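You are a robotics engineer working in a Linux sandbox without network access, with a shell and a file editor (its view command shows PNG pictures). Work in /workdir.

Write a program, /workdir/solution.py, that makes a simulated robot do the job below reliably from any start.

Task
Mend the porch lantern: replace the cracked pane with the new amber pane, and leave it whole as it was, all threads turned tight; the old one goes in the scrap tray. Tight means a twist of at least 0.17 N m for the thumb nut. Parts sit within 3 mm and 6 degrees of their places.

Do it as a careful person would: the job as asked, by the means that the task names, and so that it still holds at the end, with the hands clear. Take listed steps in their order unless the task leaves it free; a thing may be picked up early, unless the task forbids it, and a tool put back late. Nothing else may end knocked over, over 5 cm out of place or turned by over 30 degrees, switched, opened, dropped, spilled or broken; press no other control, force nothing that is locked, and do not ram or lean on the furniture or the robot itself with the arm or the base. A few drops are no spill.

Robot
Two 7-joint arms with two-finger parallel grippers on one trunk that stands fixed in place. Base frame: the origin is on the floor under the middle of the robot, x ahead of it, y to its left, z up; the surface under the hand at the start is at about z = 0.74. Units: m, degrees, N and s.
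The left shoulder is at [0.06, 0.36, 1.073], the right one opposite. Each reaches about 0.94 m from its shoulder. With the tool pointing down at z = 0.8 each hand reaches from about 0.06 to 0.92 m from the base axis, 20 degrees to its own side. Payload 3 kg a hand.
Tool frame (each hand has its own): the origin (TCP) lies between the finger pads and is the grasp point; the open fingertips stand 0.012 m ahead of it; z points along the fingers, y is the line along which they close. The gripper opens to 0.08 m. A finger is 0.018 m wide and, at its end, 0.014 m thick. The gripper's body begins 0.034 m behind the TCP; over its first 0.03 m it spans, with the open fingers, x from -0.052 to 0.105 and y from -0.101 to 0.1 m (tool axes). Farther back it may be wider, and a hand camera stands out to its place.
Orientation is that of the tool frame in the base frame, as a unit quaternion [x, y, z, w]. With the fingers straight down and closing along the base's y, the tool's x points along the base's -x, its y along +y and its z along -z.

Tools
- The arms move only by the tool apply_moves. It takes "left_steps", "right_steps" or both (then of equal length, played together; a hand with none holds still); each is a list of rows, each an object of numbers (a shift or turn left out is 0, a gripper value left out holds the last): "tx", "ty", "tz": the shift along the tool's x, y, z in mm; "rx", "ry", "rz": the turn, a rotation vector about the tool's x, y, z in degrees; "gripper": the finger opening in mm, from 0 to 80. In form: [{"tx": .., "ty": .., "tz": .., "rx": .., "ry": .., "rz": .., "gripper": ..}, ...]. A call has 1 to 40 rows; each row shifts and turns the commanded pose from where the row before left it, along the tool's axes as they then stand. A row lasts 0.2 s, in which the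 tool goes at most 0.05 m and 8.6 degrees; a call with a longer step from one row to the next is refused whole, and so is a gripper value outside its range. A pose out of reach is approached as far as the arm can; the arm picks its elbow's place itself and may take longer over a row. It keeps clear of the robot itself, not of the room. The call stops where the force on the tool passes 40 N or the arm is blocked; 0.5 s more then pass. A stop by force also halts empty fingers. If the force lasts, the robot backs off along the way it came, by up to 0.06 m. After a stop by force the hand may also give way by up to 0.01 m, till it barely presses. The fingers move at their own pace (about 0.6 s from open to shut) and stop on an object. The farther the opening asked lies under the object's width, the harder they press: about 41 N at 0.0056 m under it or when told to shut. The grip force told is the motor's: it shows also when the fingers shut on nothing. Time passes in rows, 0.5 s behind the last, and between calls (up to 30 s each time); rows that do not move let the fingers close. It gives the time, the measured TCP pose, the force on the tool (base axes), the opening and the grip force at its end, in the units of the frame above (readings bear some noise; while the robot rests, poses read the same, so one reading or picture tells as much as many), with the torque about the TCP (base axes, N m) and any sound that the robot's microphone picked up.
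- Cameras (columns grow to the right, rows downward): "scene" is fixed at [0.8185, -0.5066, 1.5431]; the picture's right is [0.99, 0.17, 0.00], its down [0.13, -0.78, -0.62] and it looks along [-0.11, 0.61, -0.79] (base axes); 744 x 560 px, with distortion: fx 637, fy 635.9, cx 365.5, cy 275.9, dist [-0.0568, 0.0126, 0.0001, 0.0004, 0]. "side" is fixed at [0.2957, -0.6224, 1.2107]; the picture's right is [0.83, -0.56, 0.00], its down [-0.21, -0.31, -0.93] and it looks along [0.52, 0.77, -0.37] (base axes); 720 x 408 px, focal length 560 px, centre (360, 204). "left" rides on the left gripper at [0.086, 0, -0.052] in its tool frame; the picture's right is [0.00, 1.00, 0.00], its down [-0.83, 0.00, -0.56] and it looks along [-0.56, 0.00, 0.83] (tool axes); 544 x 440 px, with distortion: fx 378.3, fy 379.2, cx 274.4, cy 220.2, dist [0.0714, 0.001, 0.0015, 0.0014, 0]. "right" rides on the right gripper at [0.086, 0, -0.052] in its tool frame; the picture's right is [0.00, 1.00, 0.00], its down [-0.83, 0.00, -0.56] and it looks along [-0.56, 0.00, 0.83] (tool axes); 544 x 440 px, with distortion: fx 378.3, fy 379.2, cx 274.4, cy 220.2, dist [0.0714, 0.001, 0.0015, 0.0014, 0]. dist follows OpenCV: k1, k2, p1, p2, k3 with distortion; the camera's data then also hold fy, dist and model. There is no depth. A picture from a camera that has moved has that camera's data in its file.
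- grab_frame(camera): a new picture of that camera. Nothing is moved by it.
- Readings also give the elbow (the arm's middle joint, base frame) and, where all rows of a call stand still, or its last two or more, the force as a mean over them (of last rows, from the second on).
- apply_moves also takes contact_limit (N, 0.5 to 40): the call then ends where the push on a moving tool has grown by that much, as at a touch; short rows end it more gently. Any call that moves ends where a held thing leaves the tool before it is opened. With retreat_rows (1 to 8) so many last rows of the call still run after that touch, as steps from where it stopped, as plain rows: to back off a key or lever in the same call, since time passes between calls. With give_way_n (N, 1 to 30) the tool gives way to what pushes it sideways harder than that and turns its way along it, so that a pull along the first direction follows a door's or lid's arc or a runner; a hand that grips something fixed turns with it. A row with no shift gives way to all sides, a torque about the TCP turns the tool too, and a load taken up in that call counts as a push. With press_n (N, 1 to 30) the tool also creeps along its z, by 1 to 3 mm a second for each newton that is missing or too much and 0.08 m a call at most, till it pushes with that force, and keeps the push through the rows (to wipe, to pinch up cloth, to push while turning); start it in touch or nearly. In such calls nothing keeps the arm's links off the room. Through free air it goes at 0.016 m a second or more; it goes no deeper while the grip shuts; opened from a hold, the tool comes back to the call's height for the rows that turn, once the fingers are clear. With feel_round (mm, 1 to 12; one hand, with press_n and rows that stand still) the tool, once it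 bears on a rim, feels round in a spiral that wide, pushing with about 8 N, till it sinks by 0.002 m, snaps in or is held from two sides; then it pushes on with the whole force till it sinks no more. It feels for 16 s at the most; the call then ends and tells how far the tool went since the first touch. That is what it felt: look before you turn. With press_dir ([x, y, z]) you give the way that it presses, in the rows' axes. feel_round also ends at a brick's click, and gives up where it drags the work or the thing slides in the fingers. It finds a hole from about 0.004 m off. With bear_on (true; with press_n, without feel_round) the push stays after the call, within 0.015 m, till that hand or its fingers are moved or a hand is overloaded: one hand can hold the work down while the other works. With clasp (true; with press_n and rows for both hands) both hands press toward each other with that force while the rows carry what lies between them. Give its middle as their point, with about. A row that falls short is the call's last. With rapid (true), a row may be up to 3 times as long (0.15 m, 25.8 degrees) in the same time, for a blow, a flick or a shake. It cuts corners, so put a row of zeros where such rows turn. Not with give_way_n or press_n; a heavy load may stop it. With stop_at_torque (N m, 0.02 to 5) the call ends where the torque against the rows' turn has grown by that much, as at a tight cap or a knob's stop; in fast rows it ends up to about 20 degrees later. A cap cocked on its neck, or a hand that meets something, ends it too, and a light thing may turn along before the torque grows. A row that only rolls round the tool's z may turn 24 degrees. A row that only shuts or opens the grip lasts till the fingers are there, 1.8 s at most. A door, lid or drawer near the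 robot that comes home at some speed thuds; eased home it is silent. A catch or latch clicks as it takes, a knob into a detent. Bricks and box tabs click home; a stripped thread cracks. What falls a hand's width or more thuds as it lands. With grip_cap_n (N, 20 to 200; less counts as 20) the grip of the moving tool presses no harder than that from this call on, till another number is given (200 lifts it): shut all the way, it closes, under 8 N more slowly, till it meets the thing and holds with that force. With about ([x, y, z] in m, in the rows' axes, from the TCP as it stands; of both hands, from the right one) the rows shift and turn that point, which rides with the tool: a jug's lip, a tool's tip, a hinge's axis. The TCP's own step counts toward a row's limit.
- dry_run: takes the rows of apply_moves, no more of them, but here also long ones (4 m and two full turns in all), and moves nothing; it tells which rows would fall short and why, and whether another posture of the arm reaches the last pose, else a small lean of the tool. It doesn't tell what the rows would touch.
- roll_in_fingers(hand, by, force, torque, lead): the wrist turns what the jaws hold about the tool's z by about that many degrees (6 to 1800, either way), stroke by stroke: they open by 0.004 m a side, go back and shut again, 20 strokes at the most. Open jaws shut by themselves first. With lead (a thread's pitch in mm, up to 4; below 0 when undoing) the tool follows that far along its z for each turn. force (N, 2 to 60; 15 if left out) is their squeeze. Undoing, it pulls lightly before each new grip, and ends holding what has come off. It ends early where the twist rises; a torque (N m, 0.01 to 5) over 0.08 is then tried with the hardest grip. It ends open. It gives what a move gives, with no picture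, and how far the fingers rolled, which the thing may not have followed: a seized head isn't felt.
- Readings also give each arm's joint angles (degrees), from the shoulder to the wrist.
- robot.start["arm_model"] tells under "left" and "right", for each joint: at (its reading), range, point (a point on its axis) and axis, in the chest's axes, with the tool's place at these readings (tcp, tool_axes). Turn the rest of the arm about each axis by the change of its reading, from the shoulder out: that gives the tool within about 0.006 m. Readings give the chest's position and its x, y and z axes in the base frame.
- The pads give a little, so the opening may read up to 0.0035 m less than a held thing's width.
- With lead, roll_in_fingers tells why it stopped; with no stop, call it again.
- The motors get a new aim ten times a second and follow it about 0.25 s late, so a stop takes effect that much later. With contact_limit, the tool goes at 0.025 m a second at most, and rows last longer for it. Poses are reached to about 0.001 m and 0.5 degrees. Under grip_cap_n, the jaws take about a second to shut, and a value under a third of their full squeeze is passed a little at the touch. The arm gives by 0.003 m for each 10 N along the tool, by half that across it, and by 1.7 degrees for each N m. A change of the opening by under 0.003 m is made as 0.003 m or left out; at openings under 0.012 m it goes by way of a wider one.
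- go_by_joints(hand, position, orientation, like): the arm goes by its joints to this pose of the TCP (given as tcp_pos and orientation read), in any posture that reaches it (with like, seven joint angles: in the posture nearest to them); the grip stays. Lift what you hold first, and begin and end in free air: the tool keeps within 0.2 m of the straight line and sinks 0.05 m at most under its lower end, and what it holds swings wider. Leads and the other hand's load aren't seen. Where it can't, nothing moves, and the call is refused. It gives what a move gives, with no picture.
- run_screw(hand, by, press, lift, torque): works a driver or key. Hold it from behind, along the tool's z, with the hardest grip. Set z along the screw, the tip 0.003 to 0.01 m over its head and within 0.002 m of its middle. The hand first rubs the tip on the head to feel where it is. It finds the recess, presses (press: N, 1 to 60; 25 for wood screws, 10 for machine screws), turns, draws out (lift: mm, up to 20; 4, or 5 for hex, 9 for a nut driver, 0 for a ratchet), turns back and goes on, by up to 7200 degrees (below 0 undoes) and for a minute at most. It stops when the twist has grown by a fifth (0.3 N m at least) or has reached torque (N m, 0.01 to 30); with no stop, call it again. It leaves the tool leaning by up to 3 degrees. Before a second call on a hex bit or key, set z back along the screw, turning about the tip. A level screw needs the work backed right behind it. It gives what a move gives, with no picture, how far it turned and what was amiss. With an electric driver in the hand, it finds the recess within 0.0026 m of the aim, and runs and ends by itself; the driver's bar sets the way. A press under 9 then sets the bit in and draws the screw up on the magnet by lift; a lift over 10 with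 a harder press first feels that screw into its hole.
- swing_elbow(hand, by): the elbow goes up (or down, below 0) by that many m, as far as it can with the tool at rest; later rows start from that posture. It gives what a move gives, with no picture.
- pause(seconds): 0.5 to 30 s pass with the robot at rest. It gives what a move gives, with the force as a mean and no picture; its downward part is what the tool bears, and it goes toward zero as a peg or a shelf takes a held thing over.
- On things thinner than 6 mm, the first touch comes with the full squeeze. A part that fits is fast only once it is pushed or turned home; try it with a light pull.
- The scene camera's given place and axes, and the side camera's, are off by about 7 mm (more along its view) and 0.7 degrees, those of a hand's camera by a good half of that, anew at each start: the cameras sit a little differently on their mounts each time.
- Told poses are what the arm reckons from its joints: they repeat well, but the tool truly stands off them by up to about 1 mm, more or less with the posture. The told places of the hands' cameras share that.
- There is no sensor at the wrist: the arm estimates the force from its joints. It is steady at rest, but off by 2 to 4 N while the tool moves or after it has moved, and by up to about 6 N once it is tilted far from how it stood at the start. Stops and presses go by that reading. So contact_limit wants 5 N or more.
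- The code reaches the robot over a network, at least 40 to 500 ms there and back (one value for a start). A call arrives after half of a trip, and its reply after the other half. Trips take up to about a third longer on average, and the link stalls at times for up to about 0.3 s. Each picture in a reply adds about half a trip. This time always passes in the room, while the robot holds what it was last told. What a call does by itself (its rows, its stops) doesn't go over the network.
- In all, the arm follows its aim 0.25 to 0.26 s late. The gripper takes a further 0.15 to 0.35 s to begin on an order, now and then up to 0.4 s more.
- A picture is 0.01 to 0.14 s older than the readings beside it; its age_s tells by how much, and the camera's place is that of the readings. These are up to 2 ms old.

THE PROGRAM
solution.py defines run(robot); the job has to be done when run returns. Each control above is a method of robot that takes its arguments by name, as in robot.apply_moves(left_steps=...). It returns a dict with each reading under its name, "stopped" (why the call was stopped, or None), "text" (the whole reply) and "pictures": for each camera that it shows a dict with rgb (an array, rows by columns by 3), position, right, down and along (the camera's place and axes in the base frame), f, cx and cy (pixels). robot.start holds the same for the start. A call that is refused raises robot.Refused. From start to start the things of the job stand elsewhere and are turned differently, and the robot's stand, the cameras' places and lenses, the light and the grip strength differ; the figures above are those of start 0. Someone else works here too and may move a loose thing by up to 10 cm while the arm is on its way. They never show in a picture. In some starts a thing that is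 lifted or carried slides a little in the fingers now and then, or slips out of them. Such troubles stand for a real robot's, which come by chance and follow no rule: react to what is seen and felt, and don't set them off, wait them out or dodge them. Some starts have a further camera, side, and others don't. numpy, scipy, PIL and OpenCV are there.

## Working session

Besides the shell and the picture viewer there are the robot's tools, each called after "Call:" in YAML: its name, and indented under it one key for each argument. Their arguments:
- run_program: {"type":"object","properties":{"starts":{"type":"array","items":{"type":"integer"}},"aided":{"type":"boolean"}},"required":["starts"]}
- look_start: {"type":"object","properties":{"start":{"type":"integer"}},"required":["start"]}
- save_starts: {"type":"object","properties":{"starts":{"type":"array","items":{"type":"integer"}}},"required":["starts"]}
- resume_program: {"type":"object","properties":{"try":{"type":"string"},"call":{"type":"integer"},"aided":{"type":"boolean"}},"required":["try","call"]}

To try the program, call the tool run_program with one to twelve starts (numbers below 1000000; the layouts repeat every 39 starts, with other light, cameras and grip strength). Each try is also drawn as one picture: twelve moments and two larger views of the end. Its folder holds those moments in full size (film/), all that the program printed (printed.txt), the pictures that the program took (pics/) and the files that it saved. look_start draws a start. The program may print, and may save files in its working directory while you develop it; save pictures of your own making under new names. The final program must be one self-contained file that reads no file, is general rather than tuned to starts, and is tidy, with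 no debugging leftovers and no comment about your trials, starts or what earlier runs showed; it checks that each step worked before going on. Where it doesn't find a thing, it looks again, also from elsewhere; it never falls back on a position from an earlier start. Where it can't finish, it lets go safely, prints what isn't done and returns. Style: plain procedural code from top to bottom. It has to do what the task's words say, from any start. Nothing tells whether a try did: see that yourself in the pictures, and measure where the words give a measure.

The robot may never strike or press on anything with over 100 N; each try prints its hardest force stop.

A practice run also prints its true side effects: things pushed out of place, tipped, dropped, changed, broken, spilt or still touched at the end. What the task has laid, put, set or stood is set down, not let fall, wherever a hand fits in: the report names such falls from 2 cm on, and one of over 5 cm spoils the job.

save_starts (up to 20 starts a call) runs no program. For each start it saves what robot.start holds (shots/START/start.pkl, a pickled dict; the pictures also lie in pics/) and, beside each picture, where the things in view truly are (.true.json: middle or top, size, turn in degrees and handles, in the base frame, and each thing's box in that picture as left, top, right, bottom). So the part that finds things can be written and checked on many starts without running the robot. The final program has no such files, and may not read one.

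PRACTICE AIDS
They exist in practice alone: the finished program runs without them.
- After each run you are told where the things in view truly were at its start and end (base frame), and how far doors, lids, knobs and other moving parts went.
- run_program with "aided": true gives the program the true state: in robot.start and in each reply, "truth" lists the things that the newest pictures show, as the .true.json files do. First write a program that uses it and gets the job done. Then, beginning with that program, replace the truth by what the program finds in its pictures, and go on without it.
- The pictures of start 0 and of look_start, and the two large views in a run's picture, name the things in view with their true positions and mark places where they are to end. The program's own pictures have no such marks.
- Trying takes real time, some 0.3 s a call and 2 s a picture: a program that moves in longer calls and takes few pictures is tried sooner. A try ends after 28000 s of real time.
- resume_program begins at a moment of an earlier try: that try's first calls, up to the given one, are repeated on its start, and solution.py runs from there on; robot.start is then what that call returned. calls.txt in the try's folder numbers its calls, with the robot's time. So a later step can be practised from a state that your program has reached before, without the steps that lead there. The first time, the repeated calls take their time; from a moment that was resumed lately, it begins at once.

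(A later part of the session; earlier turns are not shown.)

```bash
    for rim in cv2.findContours(mask, cv2.RETR_EXTERNAL, cv2.CHAIN_APPROX_NONE)[0]:
        hull = cv2.moments(cv2.convexHull(rim))
        whole = rim.min() > 0 and (rim.max(axis=0) < np.flip(mask.shape) - 1).all()
        if whole and hull["m00"] > 15 and cv2.contourArea(rim) > 0.75 * hull["m00"]:
            middle = on_level(view, (hull["m10"] / hull["m00"], hull["m01"] / hull["m00"]), z)
            pixel = (middle - view["position"]) @ view["axes"][:, 2] / view["lens"][0, 0]
            found.append((middle, *(np.sort(cv2.minAreaRect(rim)[1]) + 1) * pixel))
    return found


def see_stud(view, guess):
    """The top of a bare stud that stands out of the roof."""
    for middle, width, length in blobs(view, tint(view["rgb"])[0] > 0.28, (ROOF_TOP + STUD_TOP) / 2):
        if apart(middle, guess) < 0.005 and 0.004 < width < 0.009 and length < 0.015:
            return at(middle, STUD_TOP)
    return None


def see_nuts_on(view, level):
    """The middles of the nuts that lie on that level, flat or on their rims."""
    warmth, hue = tint(view["rgb"])
    return [middle for middle, width, length in blobs(view, (warmth > 0.33) & (hue > 0.59), level + 0.009)
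            if 0.0125 < width < 0.031 and 0.021 < length < 0.036 and warm_share(ring(view, middle, 0.021)) < 0.55]


def see_cracks(view, middle, yaw):
    """The share of dark lines in the upright pane that faces along the yaw, or None if there is no pane."""
    face = patch(view, middle, heading(yaw + 90), UP, (0.022, 0.025), 0.0005)[0]
    glow = face @ GLOW
    if not np.isfinite(glow).all() or np.mean(tint(face)[0] > 0.5) < 0.6:
        return None
    return np.mean(glow < 0.85 * cv2.GaussianBlur(glow, (0, 0), 10))


def see_pane_tip(view, position, axes):
    """The line of sight, in the tool's frame, to the lower corner of the pane in the fingers."""
    near_edge = position + np.array([[PANE_W / 2, 0, 0.07], [PANE_W / 2, 0, 0.15]]) @ axes.T
    (column, row), (top_column, top_row) = project(view, near_edge)
    rows = np.arange(row, max(top_row, 1), -0.25)
    columns = np.interp(rows, (top_row, row), (top_column, column))[:, None] + np.arange(-16, 16.1, 0.25)
    strip = sample(view, np.dstack([columns, np.broadcast_to(rows[:, None], columns.shape)]))
    chroma = strip[..., 0] - strip[..., 2]
    peak = np.median(chroma[:40].max(axis=1))
    labels = cv2.connectedComponents((chroma > peak / 2).astype(np.uint8))[1]
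    pane = labels == labels[0, np.argmax(chroma[0])]
    last = np.flatnonzero(pane.any(axis=1))[-1]
    end = slice(last - 24, last - 7)
    if peak < 30 or not 24 < last < len(rows) - 1 or not 4 < pane[end].sum(axis=1).mean() / 4 < 11:
        return None
    return (view["position"] - position) @ axes, ray(view, (columns[end][pane[end]].mean(), rows[last])) @ axes


def see_clearance(view, middle):
    """Points of the table round the middle, and how far each lies from anything but bare table."""
    flat, points = patch(view, at(middle, TABLE), (1, 0, 0), (0, 1, 0), (0.3, 0.3), 0.002)
    light = cv2.GaussianBlur(np.log(flat.mean(axis=2) + 15), (5, 5), 1.0)
    bare = (np.hypot(*np.gradient(light)) < 0.04) & (np.abs(tint(flat)[0]) < 0.2)
    return points, cv2.distanceTransform(np.pad(bare, 1).astype(np.uint8), cv2.DIST_L2, 5)[1:-1, 1:-1] * 0.002
E
python - <<'E'
s=open('/workdir/src/vision.py').read()
a=s.index("def is_brass"); b=s.index("# Outlines")
s=s[:a]+s[b:]
s=s.replace('''def developed(shot, mount):
    """A hand camera's picture above the fingers, white-balanced and smoothed."""''','''def developed(shot, mount):
    """A hand camera's picture above the fingers, white-balanced and smoothed; the mount may be None if unknown."""''')
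s=s.replace('''"told": (np.array(shot["position"]), axes)}
    return mounted(view, mount)''','''"told": (np.array(shot["position"]), axes),
            "slack": 0.006 if mount is None else 0.0}
    return mounted(view, np.zeros(6) if mount is None else mount)''')
open('/workdir/src/vision.py','w').write(s)
E
cat > src/job.py <<'E'


# Looking and grasping

def picture(hand):
    return developed(state["robot"].grab_frame(camera=hand)["pictures"][hand], state["mounts"].get(hand))


def look(hand, point, yaw, height, angle=28.0):
    """A picture of the point from that height above it, the line of sight at that angle to the vertical."""
    height = max(height, safe_height(hand) + 0.052 - point[2])
    yaw = handy_yaw(hand, point, yaw)
    back = height * np.tan(np.radians(angle)) - 0.086
    travel(hand, point[:3] + (height - 0.052) * UP - back * heading(yaw), yaw)
    return picture(hand)


def seek(hand, see, guess, name, height=0.17):
    """Finds a thing where it is thought to be, else from higher up, from another side and round about."""
    found = see(look(hand, guess, 0, height), guess, 0.03)
    aside = -60 if hand == "left" else 60
    for yaw, dx, dy in ((0, 0, 0), (aside, 0, 0), (0, -0.18, 0), (0, 0, 0.2), (0, 0, -0.2), (0, 0.12, 0), (-aside, 0, 0)):
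        if found is not None:
            break
        middle = at(guess[:2] + (dx, dy), *guess[2:])
        rough = see(look(hand, middle, yaw, 0.36), middle, 0.17)
        if rough is not None:
            found = see(look(hand, rough, 0, height), rough, 0.03)
    if found is None:
        raise RuntimeError(name + " is not to be seen")
    return found


def free_place(hand, wish, radius, shun=None):
    """The nearest place to the wish with bare table round it, within reach and well away from what is to be shunned."""
    for yaw in (0, -60, 60):
        points, clearance = see_clearance(look(hand, at(wish, TABLE), yaw, 0.4, 24), wish)
        x, y = points[..., 0], points[..., 1]
        good = (clearance > radius) & (np.abs(apart((x, y), SHOULDER[hand]) - 0.58) < 0.21)
        if shun is not None:
            good &= apart((x, y), shun) > ELBOW_ROOM + 0.01
        if good.any():
            return points[good][np.argmin(apart((x[good], y[good]), wish))][:2]
    raise RuntimeError("there is no free place on the table")


def grasp(hand, see, pose, hold, opening, widths, above):
    """Takes a last look from just above and grips as hold(pose) says. Gives the thing's pose, or None on a miss."""
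    position, yaw, lean = hold(pose)
    along = pointing_down(yaw, lean)[:, 2]
    if travel(hand, position - above * along, yaw, opening):
        return None
    pose = see(picture(hand), pose, 0.008)
    if pose is None:
        return None
    position, yaw, lean = hold(pose)
    if settle(hand, position - min(above, 0.04) * along, yaw, lean) and not move(hand, position, yaw, lean, contact_limit=10):
        if widths[0] < grip(hand, 0) < widths[1]:
            return pose
    let_go(hand, opening)
    return None


def set_down(hand, position, yaw, opening, lean=UPRIGHT):
    """Lowers what is held till it rests on the table, and lets go."""
    if not travel(hand, position + 0.03 * UP, yaw) and holding(hand):
        move(hand, position - 0.006 * UP, yaw, lean, contact_limit=8)
    elif holding(hand):
        shift(hand, (position[2] - 0.006 - tool(hand)[0][2]) * UP, contact_limit=8)
    arrived = holding(hand)
    let_go(hand, opening)
    return arrived


# The lantern as a whole

def find_lantern(hand):
    see = see_roof if state["roofed"] else see_frame
    pose = seek(hand, see, state["lantern"], "the lantern")
    state["lantern"] = at(pose, POST_TOP, pose[3])
    return state["lantern"]


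def stud_place(index, z):
    return at(state["lantern"][:3] + turn(state["lantern"][3]) @ at(STUDS[index], 0), z)


def pane_place(lantern, z):
    """The pose of the pane to be changed, at that height, with the yaw pointing into the lantern."""
    yaw = lantern[3] + state["side"]
    return at(lantern[:3] - SIDE * heading(yaw), z, yaw)


def calibrate(hand):
    """Finds the error of the hand camera's mount by circling over the lantern."""
    sense = 1 if hand == "right" else -1
    for _ in range(3):
        lantern, views, poses = find_lantern(hand), [], []
        for yaw, rise, aside in ((-45, 0, 0), (0, 0, 0), (90, 0, 0), (180, 0, 0), (90, 0.1, -0.07), (0, 0.1, -0.07)):
            travel(hand, at(lantern, TABLE + 0.245 + rise) + aside * heading(sense * yaw + 45), sense * yaw)
            view = picture(hand)
            pose, share = match(view, ROOF_WITH_NUTS, lantern, 0.02, 4, max(view["slack"], 0.002))
            if share > 0.55:
                views.append(view)
                poses.append(pose)
        if len(views) > 4:
            mount, pose = solve_mount(views, ROOF_WITH_NUTS, poses)
            if max(apart(fit(mounted(view, mount), ROOF_WITH_NUTS, pose, 0.0002)[0], pose) for view in views) < 0.0012:
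                state["mounts"][hand], state["lantern"] = mount, pose
                return
    raise RuntimeError("the " + hand + " camera's pictures do not agree")


def grasp_knob(hand, roof, yaw):
    return grasp(hand, lambda *where: see_roof(*where, 0.002), roof,
                 lambda pose: (pose[:3] + KNOB * UP, yaw, UPRIGHT), 64, (0.03, 0.036), 0.05)


def move_lantern(goal):
    """Carries the lantern by its knob just over the table, or slides it if no nut holds the roof."""
    hand = min(SHOULDER, key=lambda name: max(apart(SHOULDER[name], goal), apart(SHOULDER[name], state["lantern"])))
    lift = 0.007 if any(state["screwed"]) else 0.0
    for _ in range(7):
        lantern = find_lantern(hand)
        swing = wrap(goal[3] - lantern[3])
        if apart(lantern, goal) < 0.003 and abs(swing) < 2.5:
            return
        yaw = np.clip(-swing / 2, -45, 45)
        swing = np.clip(swing, -90, 90)
        if grasp_knob(hand, lantern, yaw) is not None:
            height = tool(hand)[0][2] + lift
            if not shift(hand, lift * UP, step=0.004):
                settle(hand, at(goal, height), yaw + swing, within=0.001, step=0.015)
            shift(hand, -lift * UP, step=0.003)
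            here, yaw_now, _ = tool(hand)
            state["lantern"] = at(here, POST_TOP, lantern[3] + yaw_now - yaw)
            let_go(hand, 64)
    raise RuntimeError("the lantern could not be moved")


def inspect_pane(hand):
    """Looks at the pane to be changed from outside."""
    pane = pane_place(state["lantern"], SEAT + PANE_H / 2)
    view = look(hand, pane[:3] + 0.015 * UP, pane[3], 0.22, 38)
    return view, see_cracks(view, pane[:3] - PANE_T / 2 * heading(pane[3]), pane[3])


def bring_lantern_near():
    rest("right")
    rest("left")
    hand = nearest_hand(find_lantern("left"))
    calibrate(hand)
    home = state["home"] = state["lantern"]
    wish = home[0] - 0.22, np.clip(home[1] - 0.03, -0.05, 0.07)
    state["work"] = at(free_place(hand, wish, 0.095), POST_TOP, home[3])
    move_lantern(state["work"])
    calibrate("right")
    calibrate("left")


def find_cracked_pane():
    facing = wrap(state["lantern"][3], 0, 90) - state["lantern"][3]
    for side in facing + np.array([0, -90, 90, 180] * 2):
        state["side"] = side
        hand = "right" if 45 < wrap(state["lantern"][3] + side) < 135 else "left"
        find_lantern(hand)
        cracks = inspect_pane(hand)[1]
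        if cracks is not None and cracks > 0.02:
            return
    raise RuntimeError("no pane looks cracked")


def put_lantern_back():
    home = state["home"]
    hand = nearest_hand(home)
    points, clearance = see_clearance(look(hand, at(home, TABLE), 0, 0.33, 12), home)
    if clearance[len(points) // 2, len(points) // 2] < 0.05:
        home = at(free_place(hand, home, 0.07), *home[2:])
    move_lantern(home)


# The thumb nuts

def stroke_ends(place):
    middle = mid_yaw("left", place)
    return middle - STROKE / 2, middle + STROKE / 2


def grasp_nut_on_stud(index, top, yaw):
    """Grips the nut on that stud, whose top is at that height. Gives where the grip is."""
    height = max(NUT_GRIP, top + 0.002)
    for _ in range(3):
        nut = grasp("left", see_nut, at(stud_place(index, top), top, 0),
                    lambda pose: (at(pose, height), yaw, UPRIGHT), 34, (0.02, 0.025), 0.05)
        if nut is not None:
            return at(nut, height)
        find_lantern("left")
    raise RuntimeError("a nut could not be gripped on its stud")


def lantern_turn(index):
    """Lets go of the nut on that stud and sees by how much the lantern has turned along with it."""
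    before, nut = state["lantern"][3], tool("left")[0]
    let_go("left", 31)
    lantern = find_lantern("left")
    if apart(stud_place(1 - index, 0), nut) < 0.02:
        lantern[3] += 180
    return wrap(lantern[3] - before)


def regrip_nut(place, yaw):
    grip("left", 31)
    spin("left", yaw - tool("left")[1])
    move("left", place, yaw)
    if not 0.02 < grip("left", 0) < 0.025:
        raise RuntimeError("the fingers have lost the nut on its stud")


def run_nut(place, degrees):
    """Turns the gripped nut on its thread in quick strokes, anticlockwise if degrees is above 0."""
    sense, left = np.sign(degrees), abs(degrees)
    start = stroke_ends(place)[0 if sense > 0 else 1]
    for _ in range(int(left / STROKE) + 6):
        if abs(tool("left")[1] - start) > 10:
            regrip_nut(place, start)
        if sense < 0:
            shift("left", -0.002 * UP)
        first = tool("left")[1]
        spin("left", sense * min(left, STROKE), stop_at_torque=0.3)
        done = abs(tool("left")[1] - first)
        left -= done
        place = at(place, np.clip(place[2] + sense * done * 2e-6, NUT_GRIP, NUT_GRIP + 0.002))
        if left < 10:
            return place
    raise RuntimeError("a nut binds on its thread")


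def unscrew(index):
    """Leaves the nut from that stud in the fingers, unless it slips out."""
    find_lantern("left")
    start = stroke_ends(stud_place(index, 0))[0]
    for rate in (4, 8, 24):
        grasp_nut_on_stud(index, NUT_TOP, start)
        shift("left", -0.003 * UP)
        spin("left", 60, rate)
        loosened = 60 - lantern_turn(index)
        if loosened > 30:
            break
    else:
        raise RuntimeError("a nut will not come loose")
    place = run_nut(grasp_nut_on_stud(index, NUT_TOP, start), THREAD - loosened - 170)
    for _ in range(4):
        regrip_nut(place, start)
        play("left", [{"rz": -8, "tz": -0.08}] * (STROKE // 8))
        shift("left", 0.024 * UP, step=0.004)
        if not holding("left") or see_stud(picture("left"), place) is not None:
            state["screwed"][index] = False
            return
        move("left", place, contact_limit=12)
    raise RuntimeError("a nut will not come off its stud")


def parking_place(hand="left"):
    return free_place(hand, state["work"][:2] + (-0.02, -0.2), 0.055, state["lantern"])


def park_nut(hand, place):
    state["nut"] = place
    if not set_down(hand, at(place, TABLE + 0.015), 0, 40):
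        state["nut"] = tool(hand)[0][:2]


def nuts_on_roof():
    """The nuts that lie loose on the roof."""
    lantern = find_lantern("left")
    fixed = [stud_place(index, 0) for index in (0, 1) if state["screwed"][index]]
    return [nut for yaw in (0, -180) for nut in see_nuts_on(look("left", lantern, yaw, 0.22, 20), ROOF_TOP)
            if np.abs((nut - lantern[:3]) @ turn(lantern[3]))[:2].max() < 0.066
            and all(apart(nut, stud) > 0.015 for stud in fixed)]


def grasp_loose_nut(hand, nut, height, yaw, opening):
    def see(view, guess, reach):
        return min((found for found in see_nuts_on(view, nut[2] - 0.009) if apart(found, guess) < 2 * reach),
                   key=lambda found: apart(found, guess), default=None)

    return grasp(hand, see, nut, lambda found: (at(found, height), yaw, UPRIGHT), opening, (0.012, 0.029), 0.06)


def clear_roof():
    """Moves any nut that has dropped on the roof to the table."""
    for _ in range(6):
        nuts = nuts_on_roof()
        if not nuts:
            return
        place = parking_place()
        yaw = handy_yaw("left", nuts[0], bearing(nuts[0], state["lantern"]), 180)
        if grasp_loose_nut("left", nuts[0], NUT_GRIP, yaw, 40) is not None:
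            park_nut("left", place)
    raise RuntimeError("a dropped nut could not be taken off the roof")


def take_nuts_off():
    for index in (0, 1):
        place = parking_place()
        unscrew(index)
        park_nut("left", place)
        if apart(state["nut"], place) > 0:
            clear_roof()
        state["parked"].append(state["nut"])


def within_reach(nut):
    return apart(nut, SHOULDER["left"]) < 0.795 and apart(nut, state["lantern"]) > ELBOW_ROOM - 0.005


def find_nut():
    """A nut on the table: the first one seen that the left hand can take, else the one farthest from the lantern."""
    lantern, seen = state["lantern"], []
    views = [("left", state["nut"], 0)] + [("left", place, 0) for place in state["parked"]]
    for distance in (0.13, 0.33):
        for yaw in (90, 0, -90, 180):
            views.append(("right" if yaw == 90 else "left", lantern[:3] - min(distance, 0.33 - (yaw == 180) * 0.1) * heading(yaw), yaw))
    for hand, place, yaw in views:
        view = look(hand, at(place, TABLE), yaw, 0.36, 18)
        for nut in sorted(see_nuts_on(view, TABLE), key=lambda nut: apart(nut, place)):
            sight = nut + (view["position"] - nut) * (ROOF_TOP - nut[2]) / (view["position"][2] - nut[2])
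            if min(apart(sight, lantern), apart(nut, lantern)) > 0.07 and nut[0] < state["home"][0] + 0.1 and apart(nut, lantern) < 0.45:
                if within_reach(nut):
                    return nut
                seen.append(nut)
    if not seen:
        raise RuntimeError("a nut is not to be seen")
    return max(seen, key=lambda nut: apart(nut, lantern))


def tip_nut_over(nut):
    """Lays down a nut that stands on its rim and is gripped across it."""
    yaw = tool("left")[1]
    shift("left", 0.008 * UP)
    lean = np.array([0, -42.0, 0])
    move("left", at(nut, TABLE + 0.023), yaw, lean)
    move("left", at(nut, TABLE + 0.017), yaw, lean, contact_limit=8)
    let_go("left", 44)


def fetch_nut():
    """Leaves a nut level and centred in the left hand's fingers."""
    for _ in range(10):
        nut = find_nut()
        state["nut"] = nut[:2]
        if apart(nut, state["lantern"]) < ELBOW_ROOM - 0.005:
            away = nut + (ELBOW_ROOM + 0.03) * heading(bearing(nut, state["lantern"]))
            move_lantern(at(away, *state["work"][2:]))
        hand = "left" if within_reach(nut) else "right"
        yaw = handy_yaw(hand, nut, bearing(nut, state["lantern"]), span=105)
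        if hand == "right" or apart(state["lantern"], state["work"]) > 0.06:
            place = free_place("left", state["work"][:2] + (-0.02, -0.2), 0.055, state["work"])
            if apart(nut, place) > 0.07 and grasp_loose_nut(hand, nut, TABLE + 0.015, yaw, 44) is not None:
                park_nut(hand, place)
            if apart(state["nut"], state["work"]) > ELBOW_ROOM:
                move_lantern(state["work"])
        elif grasp_loose_nut("left", nut, TABLE + 0.015, yaw - 45, 44) is not None:
            first = reading("left", "gripper_width")
            grip("left", 36)
            spin("left", 90)
            second = grip("left", 0)
            if min(first, second) > 0.019:
                return
            if second < 0.019:
                grip("left", 36)
                spin("left", -90)
                grip("left", 0)
            tip_nut_over(tool("left")[0])
    raise RuntimeError("a nut could not be picked up")


def start_nut(index):
    """Sets a nut on that stud and gives it its first turn. True if it then sits there."""
    fetch_nut()
    start = stroke_ends(stud_place(index, 0))[1]
    stud = None
    for _ in range(3):
        guess = stud_place(index, STUD_TOP)
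        travel("left", at(guess, OVER_LANTERN), start)
        stud = see_stud(picture("left"), guess)
        if stud is not None or not holding("left"):
            break
        find_lantern("left")
    if stud is None and holding("left"):
        raise RuntimeError("a stud is not to be seen")
    if not holding("left") or not settle("left", at(stud, STUD_TOP + 0.024), start, within=0.0005) or not holding("left"):
        state["nut"] = tool("left")[0][:2]
        if holding("left"):
            park_nut("left", parking_place())
        return False
    move("left", at(stud, STUD_TOP + 0.006), start, contact_limit=8)
    if holding("left") and tool("left")[0][2] > STUD_TOP + 0.0135:
        feel_round("left", 3)
    if holding("left"):
        shift("left", -0.002 * UP)
        spin("left", -90, 6)
    state["nut"] = stud[:2]
    if abs(lantern_turn(index)) > 20:
        raise RuntimeError("a nut has jammed on its stud")
    top = at(stud_place(index, 0), NUT_TOP + 0.006, 0)
    nut = see_nut(look("left", top, -90, 0.12), top, 0.006)
    return nut is not None and apart(nut, stud) < 0.0025


def tighten(index):
    """Screws the nut down till the lantern turns along with it, which takes well over the twist asked for."""
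    start = stroke_ends(stud_place(index, 0))[1]
    run_nut(grasp_nut_on_stud(index, NUT_TOP + 0.0058, start), -(THREAD - 90 - 150))
    lantern_turn(index)
    for _ in range(10):
        grasp_nut_on_stud(index, NUT_TOP, start - 90)
        shift("left", -0.003 * UP)
        spin("left", -45, 3, stop_at_torque=0.2)
        spin("left", -16, 2)
        if lantern_turn(index) < -8:
            top = at(stud_place(index, 0), NUT_TOP, 0)
            nut = see_nut(look("left", top, -90, 0.12), top, 0.006, 0.0029)
            if nut is None or nut[2] > NUT_TOP + 0.0025:
                raise RuntimeError("a nut has jammed above the roof")
            return True
    return False


def put_nuts_on():
    for index in (1, 0):
        for _ in range(6):
            find_lantern("left")
            if apart(state["lantern"], state["work"]) > 0.05:
                move_lantern(state["work"])
            if start_nut(index) and tighten(index):
                state["screwed"][index] = True
                break
            clear_roof()
        else:
            raise RuntimeError("a nut would not go on its stud")


# The roof

def find_roof():
    """The roof on the lantern, seated or not, or on the table."""
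    roof, lantern = state["roof"], state["lantern"]
    if apart(roof, lantern) < 0.13:
        found = see_roof(look("left", lantern, 0, 0.2), at(lantern, POST_TOP + 0.006, roof[3]), 0.06, 0.006)
        if found is not None:
            return found
    return seek("left", see_roof, at(roof, TABLE, roof[3]), "the roof")


def take_roof_off():
    state["roof"] = find_lantern("left")
    for _ in range(6):
        roof = state["roof"] = find_roof()
        if roof[2] < TABLE + 0.01 and apart(roof, state["lantern"]) > ELBOW_ROOM:
            state["roofed"] = False
            return
        place = free_place("left", state["work"][:2] + (-0.03, 0.25), 0.095, state["lantern"])
        yaw = 0 if roof[2] > TABLE + 0.01 else handy_yaw("left", roof, bearing(roof, state["lantern"]))
        if grasp_knob("left", roof, yaw) is not None:
            if shift("left", 0.02 * UP, step=0.005) and not holding("left"):
                let_go("left", 64)
                continue
            set_down("left", at(place, TABLE + KNOB), yaw, 64)
            state["roof"] = at(tool("left")[0], TABLE, roof[3])
    raise RuntimeError("the roof could not be taken off")


def roof_is_seated(roof):
    if abs(roof[2] - POST_TOP) > 0.002:
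        return False
    state["lantern"] = at(roof, POST_TOP, wrap(roof[3], state["lantern"][3], 180))
    for index in (0, 1):
        stud = stud_place(index, STUD_TOP)
        if see_stud(look("left", stud, -90, 0.12, 20), stud) is None:
            return False
    return True


def put_roof_on():
    for _ in range(6):
        roof = state["roof"] = find_roof()
        if roof_is_seated(roof):
            state["roofed"] = True
            return
        lantern = find_lantern("left") if roof[2] < TABLE + 0.01 else state["lantern"]
        first = handy_yaw("left", roof, bearing(roof, lantern)) if roof[2] < TABLE + 0.01 else -90
        roof = grasp_knob("left", roof, first)
        if roof is None:
            continue
        twist = roof[3] - first
        yaw = wrap(lantern[3] - twist, first, 180)
        travel("left", at(lantern, OVER_LANTERN), yaw)
        here = tool("left")[0]
        state["roof"] = at(here, POST_TOP, yaw + twist)
        held = see_roof(picture("left"), at(here, here[2] - KNOB - 0.006, yaw + twist), 0.008, 0.009) if holding("left") else None
        if holding("left"):
            if held is None:
                held = at(here, here[2] - KNOB, tool("left")[1] + twist)
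            goal = lantern[:3] + here - held[:3]
            yaw = tool("left")[1] + wrap(lantern[3] - held[3], 0, 180)
            if settle("left", goal + 0.018 * UP, yaw, within=0.0005):
                move("left", goal - 0.004 * UP, yaw, contact_limit=8)
                if holding("left") and tool("left")[0][2] > goal[2] + 0.004:
                    feel_round("left", 4)
        if holding("left") and tool("left")[0][2] > goal[2] + 0.016:
            shift("left", -0.04 * UP, contact_limit=8)
        let_go("left", 64)
    raise RuntimeError("the roof would not go on")


# The panes

def held_pane(hand, foot):
    """The middle of the held pane's lower edge in the tool's frame; foot is where it was at the grip."""
    position, yaw, _ = tool(hand)
    for aside in (0.0, -0.03, 0.03, -0.06):
        if aside:
            move(hand, position + aside * heading(0), yaw)
        here, yaw_now, lean = tool(hand)
        sight = see_pane_tip(picture(hand), here, pointing_down(yaw_now, lean)) if holding(hand) else None
        if sight is not None:
            camera, way = sight
            corner = camera + way * (foot[0] + PANE_W / 2 - camera[0]) / way[0]
            if corner[2] < foot[2] + 0.006:
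                corner = camera + way * (foot[2] - camera[2]) / way[2]
            return corner - (PANE_W / 2, 0, 0)
    return None


def lay_in_tray(hand, tray, length):
    """Stands the held pane on the tray's floor and lets it sink back on one finger till it lies flat."""
    ahead = heading(wrap(tray[3], 0, 180))
    yaw, lean = handy_yaw(hand, tray, tray[3] + 90, 180), np.array([15.0, 0, 0])
    if pointing_down(yaw, lean)[:, 2] @ ahead < 0:
        lean = -lean
    along = pointing_down(yaw, lean)[:, 2]
    across = np.cos(np.radians(15)) * ahead + np.sin(np.radians(15)) * UP
    foot = at(tray, TABLE + 0.004) + 0.067 * ahead
    settle(hand, foot - length * along + 0.045 * UP, yaw, lean, step=0.03)
    move(hand, foot - length * along - 0.006 * UP, yaw, lean, contact_limit=8)
    grip(hand, 14)
    move(hand, foot - 0.098 * along, yaw, lean, step=0.006)
    grip(hand, 70)
    for slope in np.radians([40, 50, 60, 70, 78]):
        top = foot + PANE_H * (np.cos(slope) * UP - np.sin(slope) * ahead)
        move(hand, top + 0.033 * across + 0.006 * along, yaw, lean, step=0.006)
    shift(hand, -0.008 * ahead, step=0.002)
    shift(hand, 0.08 * UP)


def lies_in_tray(hand, tray):
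    view = look(hand, tray, 0, 0.28)
    floor = patch(view, tray[:3] + 0.006 * UP, heading(tray[3]), heading(tray[3] + 90), (0.077, 0.062), 0.002)[0]
    return warm_share(floor) > 0.38


def scrap_old_pane():
    hand = "right"
    tray = seek(hand, see_tray, at(state["home"][:2] - (0, 0.22), TABLE, 0), "the scrap tray")

    def hold(lantern):
        pane = pane_place(lantern, SEAT + PANE_H - 0.018)
        return pane[:3], handy_yaw(hand, pane, pane[3] + 90, 180), UPRIGHT

    for _ in range(5):
        find_lantern(hand)
        if inspect_pane(hand)[1] is None:
            raise RuntimeError("the cracked pane has dropped")
        if grasp(hand, see_frame, state["lantern"], hold, 24, (0.001, 0.005), 0.1) is None:
            continue
        shift(hand, (OVER_WITH_PANE - tool(hand)[0][2]) * UP, step=0.008)
        if holding(hand):
            travel(hand, at(tray, OVER_WITH_PANE), handy_yaw(hand, tray, tray[3] + 90, 180))
        if holding(hand):
            seen = see_tray(picture(hand), tray, 0.01)
            tray = seek(hand, see_tray, tray, "the scrap tray") if seen is None else seen
            foot = held_pane(hand, np.array([0, 0, PANE_H - 0.018]))
        if holding(hand):
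            lay_in_tray(hand, tray, PANE_H - 0.008 if foot is None else foot[2])
        let_go(hand, 70)
        if lies_in_tray(hand, tray):
            return
    raise RuntimeError("the cracked pane is not in the tray")


def take_new_pane():
    """Draws the new pane out of its stand. Gives the middle of its lower edge in the tool's frame."""
    def hold(pane):
        yaw = wrap(pane[3], 0, 180)
        lean = np.array([pane[4] * np.sign(heading(yaw) @ heading(pane[3])), 0, 0])
        return pane[:3] + 0.024 * pointing_down(yaw, lean)[:, 2], yaw, lean

    for _ in range(5):
        pane = state["new pane"] = seek("left", see_new_pane, state["new pane"], "the new pane")
        pane = grasp("left", see_new_pane, pane, hold, 30, (0.001, 0.005), 0.075)
        if pane is not None:
            position, yaw, lean = tool("left")
            axes = pointing_down(yaw, lean)
            foot = (pane[:3] - position) @ axes + (0, 0, PANE_H)
            shift("left", -0.06 * axes[:, 2], step=0.008)
            if holding("left"):
                return foot
            let_go("left", 30)
    raise RuntimeError("the new pane could not be taken from its stand")


def regrip_pane(length):
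    """Stands the held pane on the table to set it straight and grips it anew. Gives its foot in the tool's frame."""
    place = free_place("left", state["lantern"][:2] + (-0.1, -0.18), 0.055, state["lantern"])
    yaw = handy_yaw("left", place, bearing(place, state["lantern"]))
    travel("left", at(place, TABLE + length + 0.03), yaw)
    move("left", at(place, TABLE + length - 0.008), yaw, contact_limit=8)
    grip("left", 13)
    settle("left", at(place, TABLE + PANE_H - 0.024), yaw)
    grip("left", 0)
    return np.array([np.nan, 0, tool("left")[0][2] - TABLE])


def lower_into_slots(foot):
    """Lines the held pane up with its slots and lowers it to its seat. False if it catches on the way."""
    for height, descend in ((STUD_TOP + 0.03, False), (POST_TOP + 0.005, True)):
        for checked in (False, True):
            slot = pane_place(state["lantern"], height)
            yaw = handy_yaw("left", slot, slot[3] - 90, 180)
            goal = slot[:3] - pointing_down(yaw) @ foot
            if descend and not checked and move("left", goal, yaw, contact_limit=7):
                return False
            if not settle("left", goal, yaw, within=0.0004) or not holding("left"):
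                return False
            if not checked:
                seen = see_frame(picture("left"), state["lantern"], 0.008)
                if seen is None:
                    return False
                state["lantern"] = seen
    shift("left", -0.007 * UP, step=0.002)
    wiggle = [(0, 1), (0, -1), (0, -1), (0, 1), (1, 1), (0, -1), (0, -1), (-1, 0), (-1, 0), (0, 1), (0, 1), (1, -1)]
    play("left", [{"tx": along, "ty": 1.6 * across} for along, across in wiggle])
    if shift("left", -0.012 * UP, contact_limit=7):
        return False
    shift("left", (max(SEAT + foot[2] - 0.002, STUD_TOP - 0.032) - tool("left")[0][2]) * UP, contact_limit=12)
    return True


def pane_is_seated():
    find_lantern("left")
    view, cracks = inspect_pane("left")
    top = pane_place(state["lantern"], SEAT + PANE_H) + (0, 0, 0, 90)
    seen = see_pane_top(view, [top])
    return cracks is not None and seen is not None and abs((seen - top)[:3] @ heading(top[3] + 90)) < 0.002


def fit_new_pane():
    state["new pane"] = at(state["home"][:2] + (0, 0.16), TABLE + 0.127, 0)
    find_lantern("left")
    foot = take_new_pane()
    for attempt in range(5):
        slot = pane_place(state["lantern"], OVER_WITH_PANE)
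        travel("left", slot[:3] - 0.085 * heading(slot[3]), handy_yaw("left", slot, slot[3] - 90, 180))
        seen = held_pane("left", foot)
        if seen is not None and lower_into_slots(seen):
            let_go("left", 24)
            if pane_is_seated():
                return
            raise RuntimeError("the new pane does not sit right")
        if not holding("left"):
            let_go("left", 24)
            if pane_is_seated():
                return
            raise RuntimeError("the new pane has dropped")
        shift("left", (OVER_WITH_PANE - tool("left")[0][2]) * UP, step=0.008)
        find_lantern("left")
        foot = regrip_pane(foot[2] if seen is None else seen[2])
    raise RuntimeError("the new pane would not go into its slots")


# The job

def withdraw():
    """Sets down whatever is still held and takes both hands clear."""
    for hand in sorted(REST, key=lambda name: name != state["working"]):
        if holding(hand):
            shift(hand, (TABLE + 0.012 - tool(hand)[0][2]) * UP, contact_limit=8)
            let_go(hand, reading(hand, "gripper_width") * 1000 + 12)
        rest(hand)


def run(robot):
    state.clear()
    state.update(robot=robot, now=robot.start, mounts={}, shut={"left": False, "right": False}, working=None,
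                 lantern=np.array([0.72, 0.05, POST_TOP, 0.0]), roofed=True, screwed=[True, True], parked=[])
    steps = [bring_lantern_near, find_cracked_pane, take_nuts_off, take_roof_off, scrap_old_pane,
             fit_new_pane, put_roof_on, put_nuts_on, put_lantern_back]
    try:
        while steps:
            steps[0]()
            steps.pop(0)
        print("The lantern is mended.")
    except (RuntimeError, robot.Refused) as trouble:
        print(f"Stopped, as {trouble}. Not done:", ", ".join(step.__name__.replace("_", " ") for step in steps))
    withdraw()
E
cat > dev/wrap.py <<'E'


# ---- development logging ----
import pickle, sys, time, traceback
def log(*a):
    with open('log.txt','a') as f: print(*a,file=f)
def _fmt(x):
    if isinstance(x,np.ndarray): return '['+' '.join(('%.4f'%v if abs(v)<2 else '%.1f'%v) for v in x.ravel()[:9])+']'
    if isinstance(x,(list,tuple)): return '('+','.join(_fmt(v) for v in x)+')'
    if isinstance(x,dict): return 'view'
    if isinstance(x,(float,np.floating)): return '%.4g'%x
    return getattr(x,'__name__',str(x))
_D={'depth':0,'n':0,'truth':None}
def _truth(p,names):
    ts=[t for t in _D['truth'] or [] if t['name'] in names and 'centre' in t]
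    if not ts or p is None: return ''
    t=min(ts,key=lambda t:apart(t['centre'],p))
    return ' T:%s d%s z%.3f y%.0f t%s'%(t['name'].split()[-1],np.round((p[:2]-t['centre'][:2])*1000,1).tolist(),t['centre'][2],t['yaw'],t['tilt'])
def picture(hand):
    r=state['robot'].grab_frame(camera=hand); _D['n']+=1; _D['truth']=r.get('truth'); f=sys._getframe(1)
    while f.f_code.co_name in('look','w','grasp','seek'): f=f.f_back
    pickle.dump({**state['now'],**r,'mount':state['mounts'].get(hand)},open('%03d_%s.pkl'%(_D['n'],f.f_code.co_name),'wb'))
    return developed(r['pictures'][hand],state['mounts'].get(hand))
_NAMES={'see_roof':['lantern roof'],'see_frame':['lantern frame'],'see_tray':['scrap tray'],'see_new_pane':['amber pane'],'see_nut':['thumb nut']}
def _wrap(name,enter):
    g=globals()[name]
    def w(*a,**k):
        ind=' '*_D['depth']
        if enter: log(ind+'> %s t%.0f'%(name,state['now']['clock']),*[_fmt(x) for x in a])
        _D['depth']+=1; _D['q']=''
        try: r=g(*a,**k)
        finally: _D['depth']-=1
        if r is not None or not enter: log(ind+'%s #%d %s%s'%(name,_D['n'],_fmt(r),_D['q'] if not enter else '')+(_truth(r,_NAMES[name]) if name in _NAMES else ''))
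        return r
    w.__name__=name; globals()[name]=w
_match=match
def match(*a,**k):
    r=_match(*a,**k); _D['q']=' q%.2f'%r[1]; return r
_play=play
def play(hand,rows,**o):
    r=_play(hand,rows,**o); n=state['now']; snd=[l for l in n['text'].split('\n') if 'sound' in l]
    if r or snd or 'feel_round' in o: log(' '*_D['depth']+'! t%.0f %s %s y%.0f w%s'%(n['clock'],hand[0],_fmt(tool(hand)[0]),tool(hand)[1],reading(hand,'gripper_width')),(n['stopped'] or 'feel'*('feel_round' in o)).split('): ')[-1][:52],*snd)
    return r
for _n in 'see_roof see_frame see_tray see_new_pane see_nut see_stud see_nuts_on see_cracks see_pane_top solve_mount free_place held_pane lies_in_tray set_down'.split(): _wrap(_n,False)
for _n in 'bring_lantern_near find_cracked_pane take_nuts_off take_roof_off scrap_old_pane fit_new_pane put_roof_on put_nuts_on put_lantern_back move_lantern calibrate unscrew lantern_turn run_nut clear_roof fetch_nut tip_nut_over start_nut tighten regrip_pane lower_into_slots lay_in_tray take_new_pane withdraw'.split(): _wrap(_n,True)
_grasp=grasp
def grasp(hand,*a):
    r=_grasp(hand,*a); log(' '*_D['depth']+'grasp %s t%.0f %s w%s'%('ok' if r is not None else 'MISS',state['now']['clock'],_fmt(tool(hand)[0]),reading(hand,'gripper_width'))); return r
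_run=run
def run(robot):
    t=time.process_time()
    try: _run(robot)
    except Exception: print(traceback.format_exc()[-700:])
    print('clock',state['now']['clock'],'pics',_D['n'],'cpu %.0f'%(time.process_time()-t))
E
cat > build.sh <<'E'
#!/bin/sh
cd /workdir; cat src/motion.py src/vision.py src/things.py src/job.py "$@" > solution.py && python -m py_compile solution.py && wc -l solution.py
E
chmod +x build.sh; python - <<'E'
s=open('/workdir/src/job.py').read()
s=s.replace('''            corner = camera + way * (foot[0] + PANE_W / 2 - camera[0]) / way[0]
            if corner[2] < foot[2] + 0.006:''','''            corner = camera + way * (foot[0] + PANE_W / 2 - camera[0]) / way[0]
            if not corner[2] > foot[2] + 0.006:''')
open('/workdir/src/job.py','w').write(s)
E
./build.sh dev/wrap.py; python -m pyflakes solution.py 2>&1 | head
```

```text
1263 solution.py
python3.13: No module named pyflakes
```

```bash
cd /workdir && cat build.sh && wc -l src/*.py dev/wrap.py && cat src/motion.py
```

```text
#!/bin/sh
cd /workdir; cat src/motion.py src/vision.py src/things.py src/job.py "$@" > solution.py && python -m py_compile solution.py && wc -l solution.py
  706 src/job.py
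  182 src/motion.py
  138 src/things.py
  183 src/vision.py
   54 dev/wrap.py
 1263 total
"""Mends the porch lantern: thumb nuts and roof off, cracked pane into the tray, new pane in, roof and nuts on.

Lengths are in m, angles in degrees and finger openings in mm. A pose is (x, y, z, yaw) in the base frame.
"""
import cv2
import numpy as np
from scipy.optimize import least_squares
from scipy.spatial.transform import Rotation

TABLE = 0.74
SEAT, POST_TOP, ROOF_TOP, STUD_TOP, NUT_TOP = TABLE + np.array([0.018, 0.138, 0.142, 0.151, 0.156])
PANE_W, PANE_H, PANE_T = 0.083, 0.119, 0.003
SIDE = 0.046  # from the lantern's middle to its panes and studs
KNOB = 0.038  # the grip on the knob, above the roof's underside
NUT_GRIP = TABLE + 0.1615  # the lowest grip on a nut at which the gripper's body clears the knob
THREAD = 2190  # a nut's turn from tight to free
STROKE = 288
OVER_LANTERN, OVER_WITH_PANE = TABLE + 0.22, TABLE + 0.3
ELBOW_ROOM = 0.19  # from the lantern's middle to where a hand can work on the table
SHOULDER = {"left": np.array([0.06, 0.36]), "right": np.array([0.06, -0.36])}
REST = {"left": np.array([0.42, 0.44, 1.12]), "right": np.array([0.42, -0.48, 1.12])}
UP = np.array([0.0, 0.0, 1.0])
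UPRIGHT = np.zeros(3)

state = {}


# Geometry

def wrap(angle, near=0.0, period=360.0):
    return (angle - near + period / 2) % period - period / 2 + near


def heading(yaw):
    return np.array([np.cos(np.radians(yaw)), np.sin(np.radians(yaw)), 0.0])


def turn(yaw):
    return np.column_stack([heading(yaw), heading(yaw + 90), UP])


def rotation(vector):
    return Rotation.from_rotvec(vector, degrees=True).as_matrix()


def at(xy, *rest):
    return np.array([xy[0], xy[1], *rest], float)


def apart(a, b):
    return np.hypot(a[0] - b[0], a[1] - b[1])


def bearing(a, b):
    return np.degrees(np.arctan2(b[1] - a[1], b[0] - a[0]))


def pointing_down(yaw, lean=UPRIGHT):
    """The tool's axes with the fingers down and the camera looking towards the yaw."""
    return turn(yaw) @ np.diag([-1.0, 1.0, -1.0]) @ rotation(lean)


def nearest_hand(place):
    return min(SHOULDER, key=lambda hand: apart(SHOULDER[hand], place))


def mid_yaw(hand, place):
    """The middle of the wrist's range at that place."""
    return bearing(SHOULDER[hand], place) + (-45 if hand == "left" else 45)


def handy_yaw(hand, place, yaw, period=360.0, span=150.0):
    middle = mid_yaw(hand, place)
    return np.clip(wrap(yaw, middle, period), middle - span, middle + span)


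# Moving the hands. The moves return True if they were stopped.

def reading(hand, name):
    return state["now"][hand + "_" + name]


def tool(hand):
    """The tool's position, its yaw as far as the wrist is wound, and its lean."""
    position = np.array(reading(hand, "tcp_pos"), float)
    axes = Rotation.from_quat(reading(hand, "orientation")).as_matrix()
    wrist = reading(hand, "joint angles")[6] * (1 if hand == "left" else -1)
    yaw = wrap(np.degrees(np.arctan2(-axes[0, 1], axes[1, 1])), wrist + bearing(SHOULDER[hand], position))
    return position, yaw, Rotation.from_matrix(pointing_down(yaw).T @ axes).as_rotvec(degrees=True)


def play(hand, rows, **options):
    rows = [{key: float(value) for key, value in row.items()} for row in rows]
    for first in range(0, len(rows), 40):
        state["now"] = state["robot"].apply_moves(**{hand + "_steps": rows[first:first + 40]}, **options)
        if state["now"]["stopped"]:
            return True
    return False


def move(hand, position, yaw=None, lean=UPRIGHT, step=0.04, opening=None, **options):
    start, first_yaw, first_lean = tool(hand)
    way, swing, tip = position - start, 0.0 if yaw is None else yaw - first_yaw, lean - first_lean
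    count = int(max(np.linalg.norm(way) / step, np.hypot(swing, np.linalg.norm(tip)) / 7.5)) + 1
    rows, axes = [], pointing_down(first_yaw, first_lean)
    for part in np.arange(1, count + 1) / count:
        goal = pointing_down(first_yaw + part * swing, first_lean + part * tip)
        values = [*axes.T @ way * 1000 / count, *Rotation.from_matrix(axes.T @ goal).as_rotvec(degrees=True)]
        rows.append(dict(zip(("tx", "ty", "tz", "rx", "ry", "rz"), values)))
        axes = goal
    if opening is not None:
        rows[0]["gripper"] = opening
    return play(hand, rows, **options)


def settle(hand, position, yaw, lean=UPRIGHT, within=0.0007, **options):
    """Goes to the pose and corrects what is left. True if the tool is there."""
    if move(hand, position, yaw, lean, **options):
        return False
    for _ in range(8):
        here, yaw_now, lean_now = tool(hand)
        if np.linalg.norm(here - position) < within and np.linalg.norm([yaw_now - yaw, *lean_now - lean]) < 0.45:
            return True
        if move(hand, here + 0.6 * (position - here), yaw_now + 0.6 * (yaw - yaw_now), lean_now + 0.6 * (lean - lean_now)):
            return False
    return np.linalg.norm(tool(hand)[0] - position) < 0.003


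def shift(hand, by, step=0.02, **options):
    count = int(np.linalg.norm(by) / step) + 1
    values = pointing_down(*tool(hand)[1:]).T @ by * 1000 / count
    return play(hand, [dict(zip(("tx", "ty", "tz"), values))] * count, **options)


def spin(hand, degrees, rate=24.0, **options):
    """Rolls the tool about its own axis, anticlockwise from above."""
    count = int(abs(degrees) / rate - 1e-6) + 1
    return play(hand, [{"rz": -degrees / count}] * count, **options)


def feel_round(hand, width):
    play(hand, [{}] * 3, press_n=8, feel_round=width)


def grip(hand, opening):
    play(hand, [{"gripper": opening}])
    state["shut"][hand] = opening == 0
    return reading(hand, "gripper_width")


def holding(hand):
    return state["shut"][hand] and reading(hand, "gripper_width") > 0.001


def let_go(hand, opening, rise=0.04):
    grip(hand, opening)
    shift(hand, rise * UP)


def safe_height(hand):
    return OVER_WITH_PANE if holding(hand) and reading(hand, "gripper_width") < 0.006 else OVER_LANTERN


def travel(hand, position, yaw, opening=None):
    """Up, across and down, once the other hand is out of the way."""
    if state["working"] not in (None, hand):
        rest(state["working"])
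    state["working"] = hand
    if opening is not None:
        state["shut"][hand] = False
    here, yaw_now, _ = tool(hand)
    safe, step = safe_height(hand), 0.03 if holding(hand) else 0.045
    if here[2] < safe - 0.005 and move(hand, at(here, safe), yaw_now, step=step):
        return True
    if move(hand, at(position, max(position[2], safe)), yaw, step=step, opening=opening):
        return True
    return position[2] < safe - 0.005 and move(hand, position, yaw, contact_limit=12)


def rest(hand):
    travel(hand, REST[hand], 0.0)
    state["working"] = None
```

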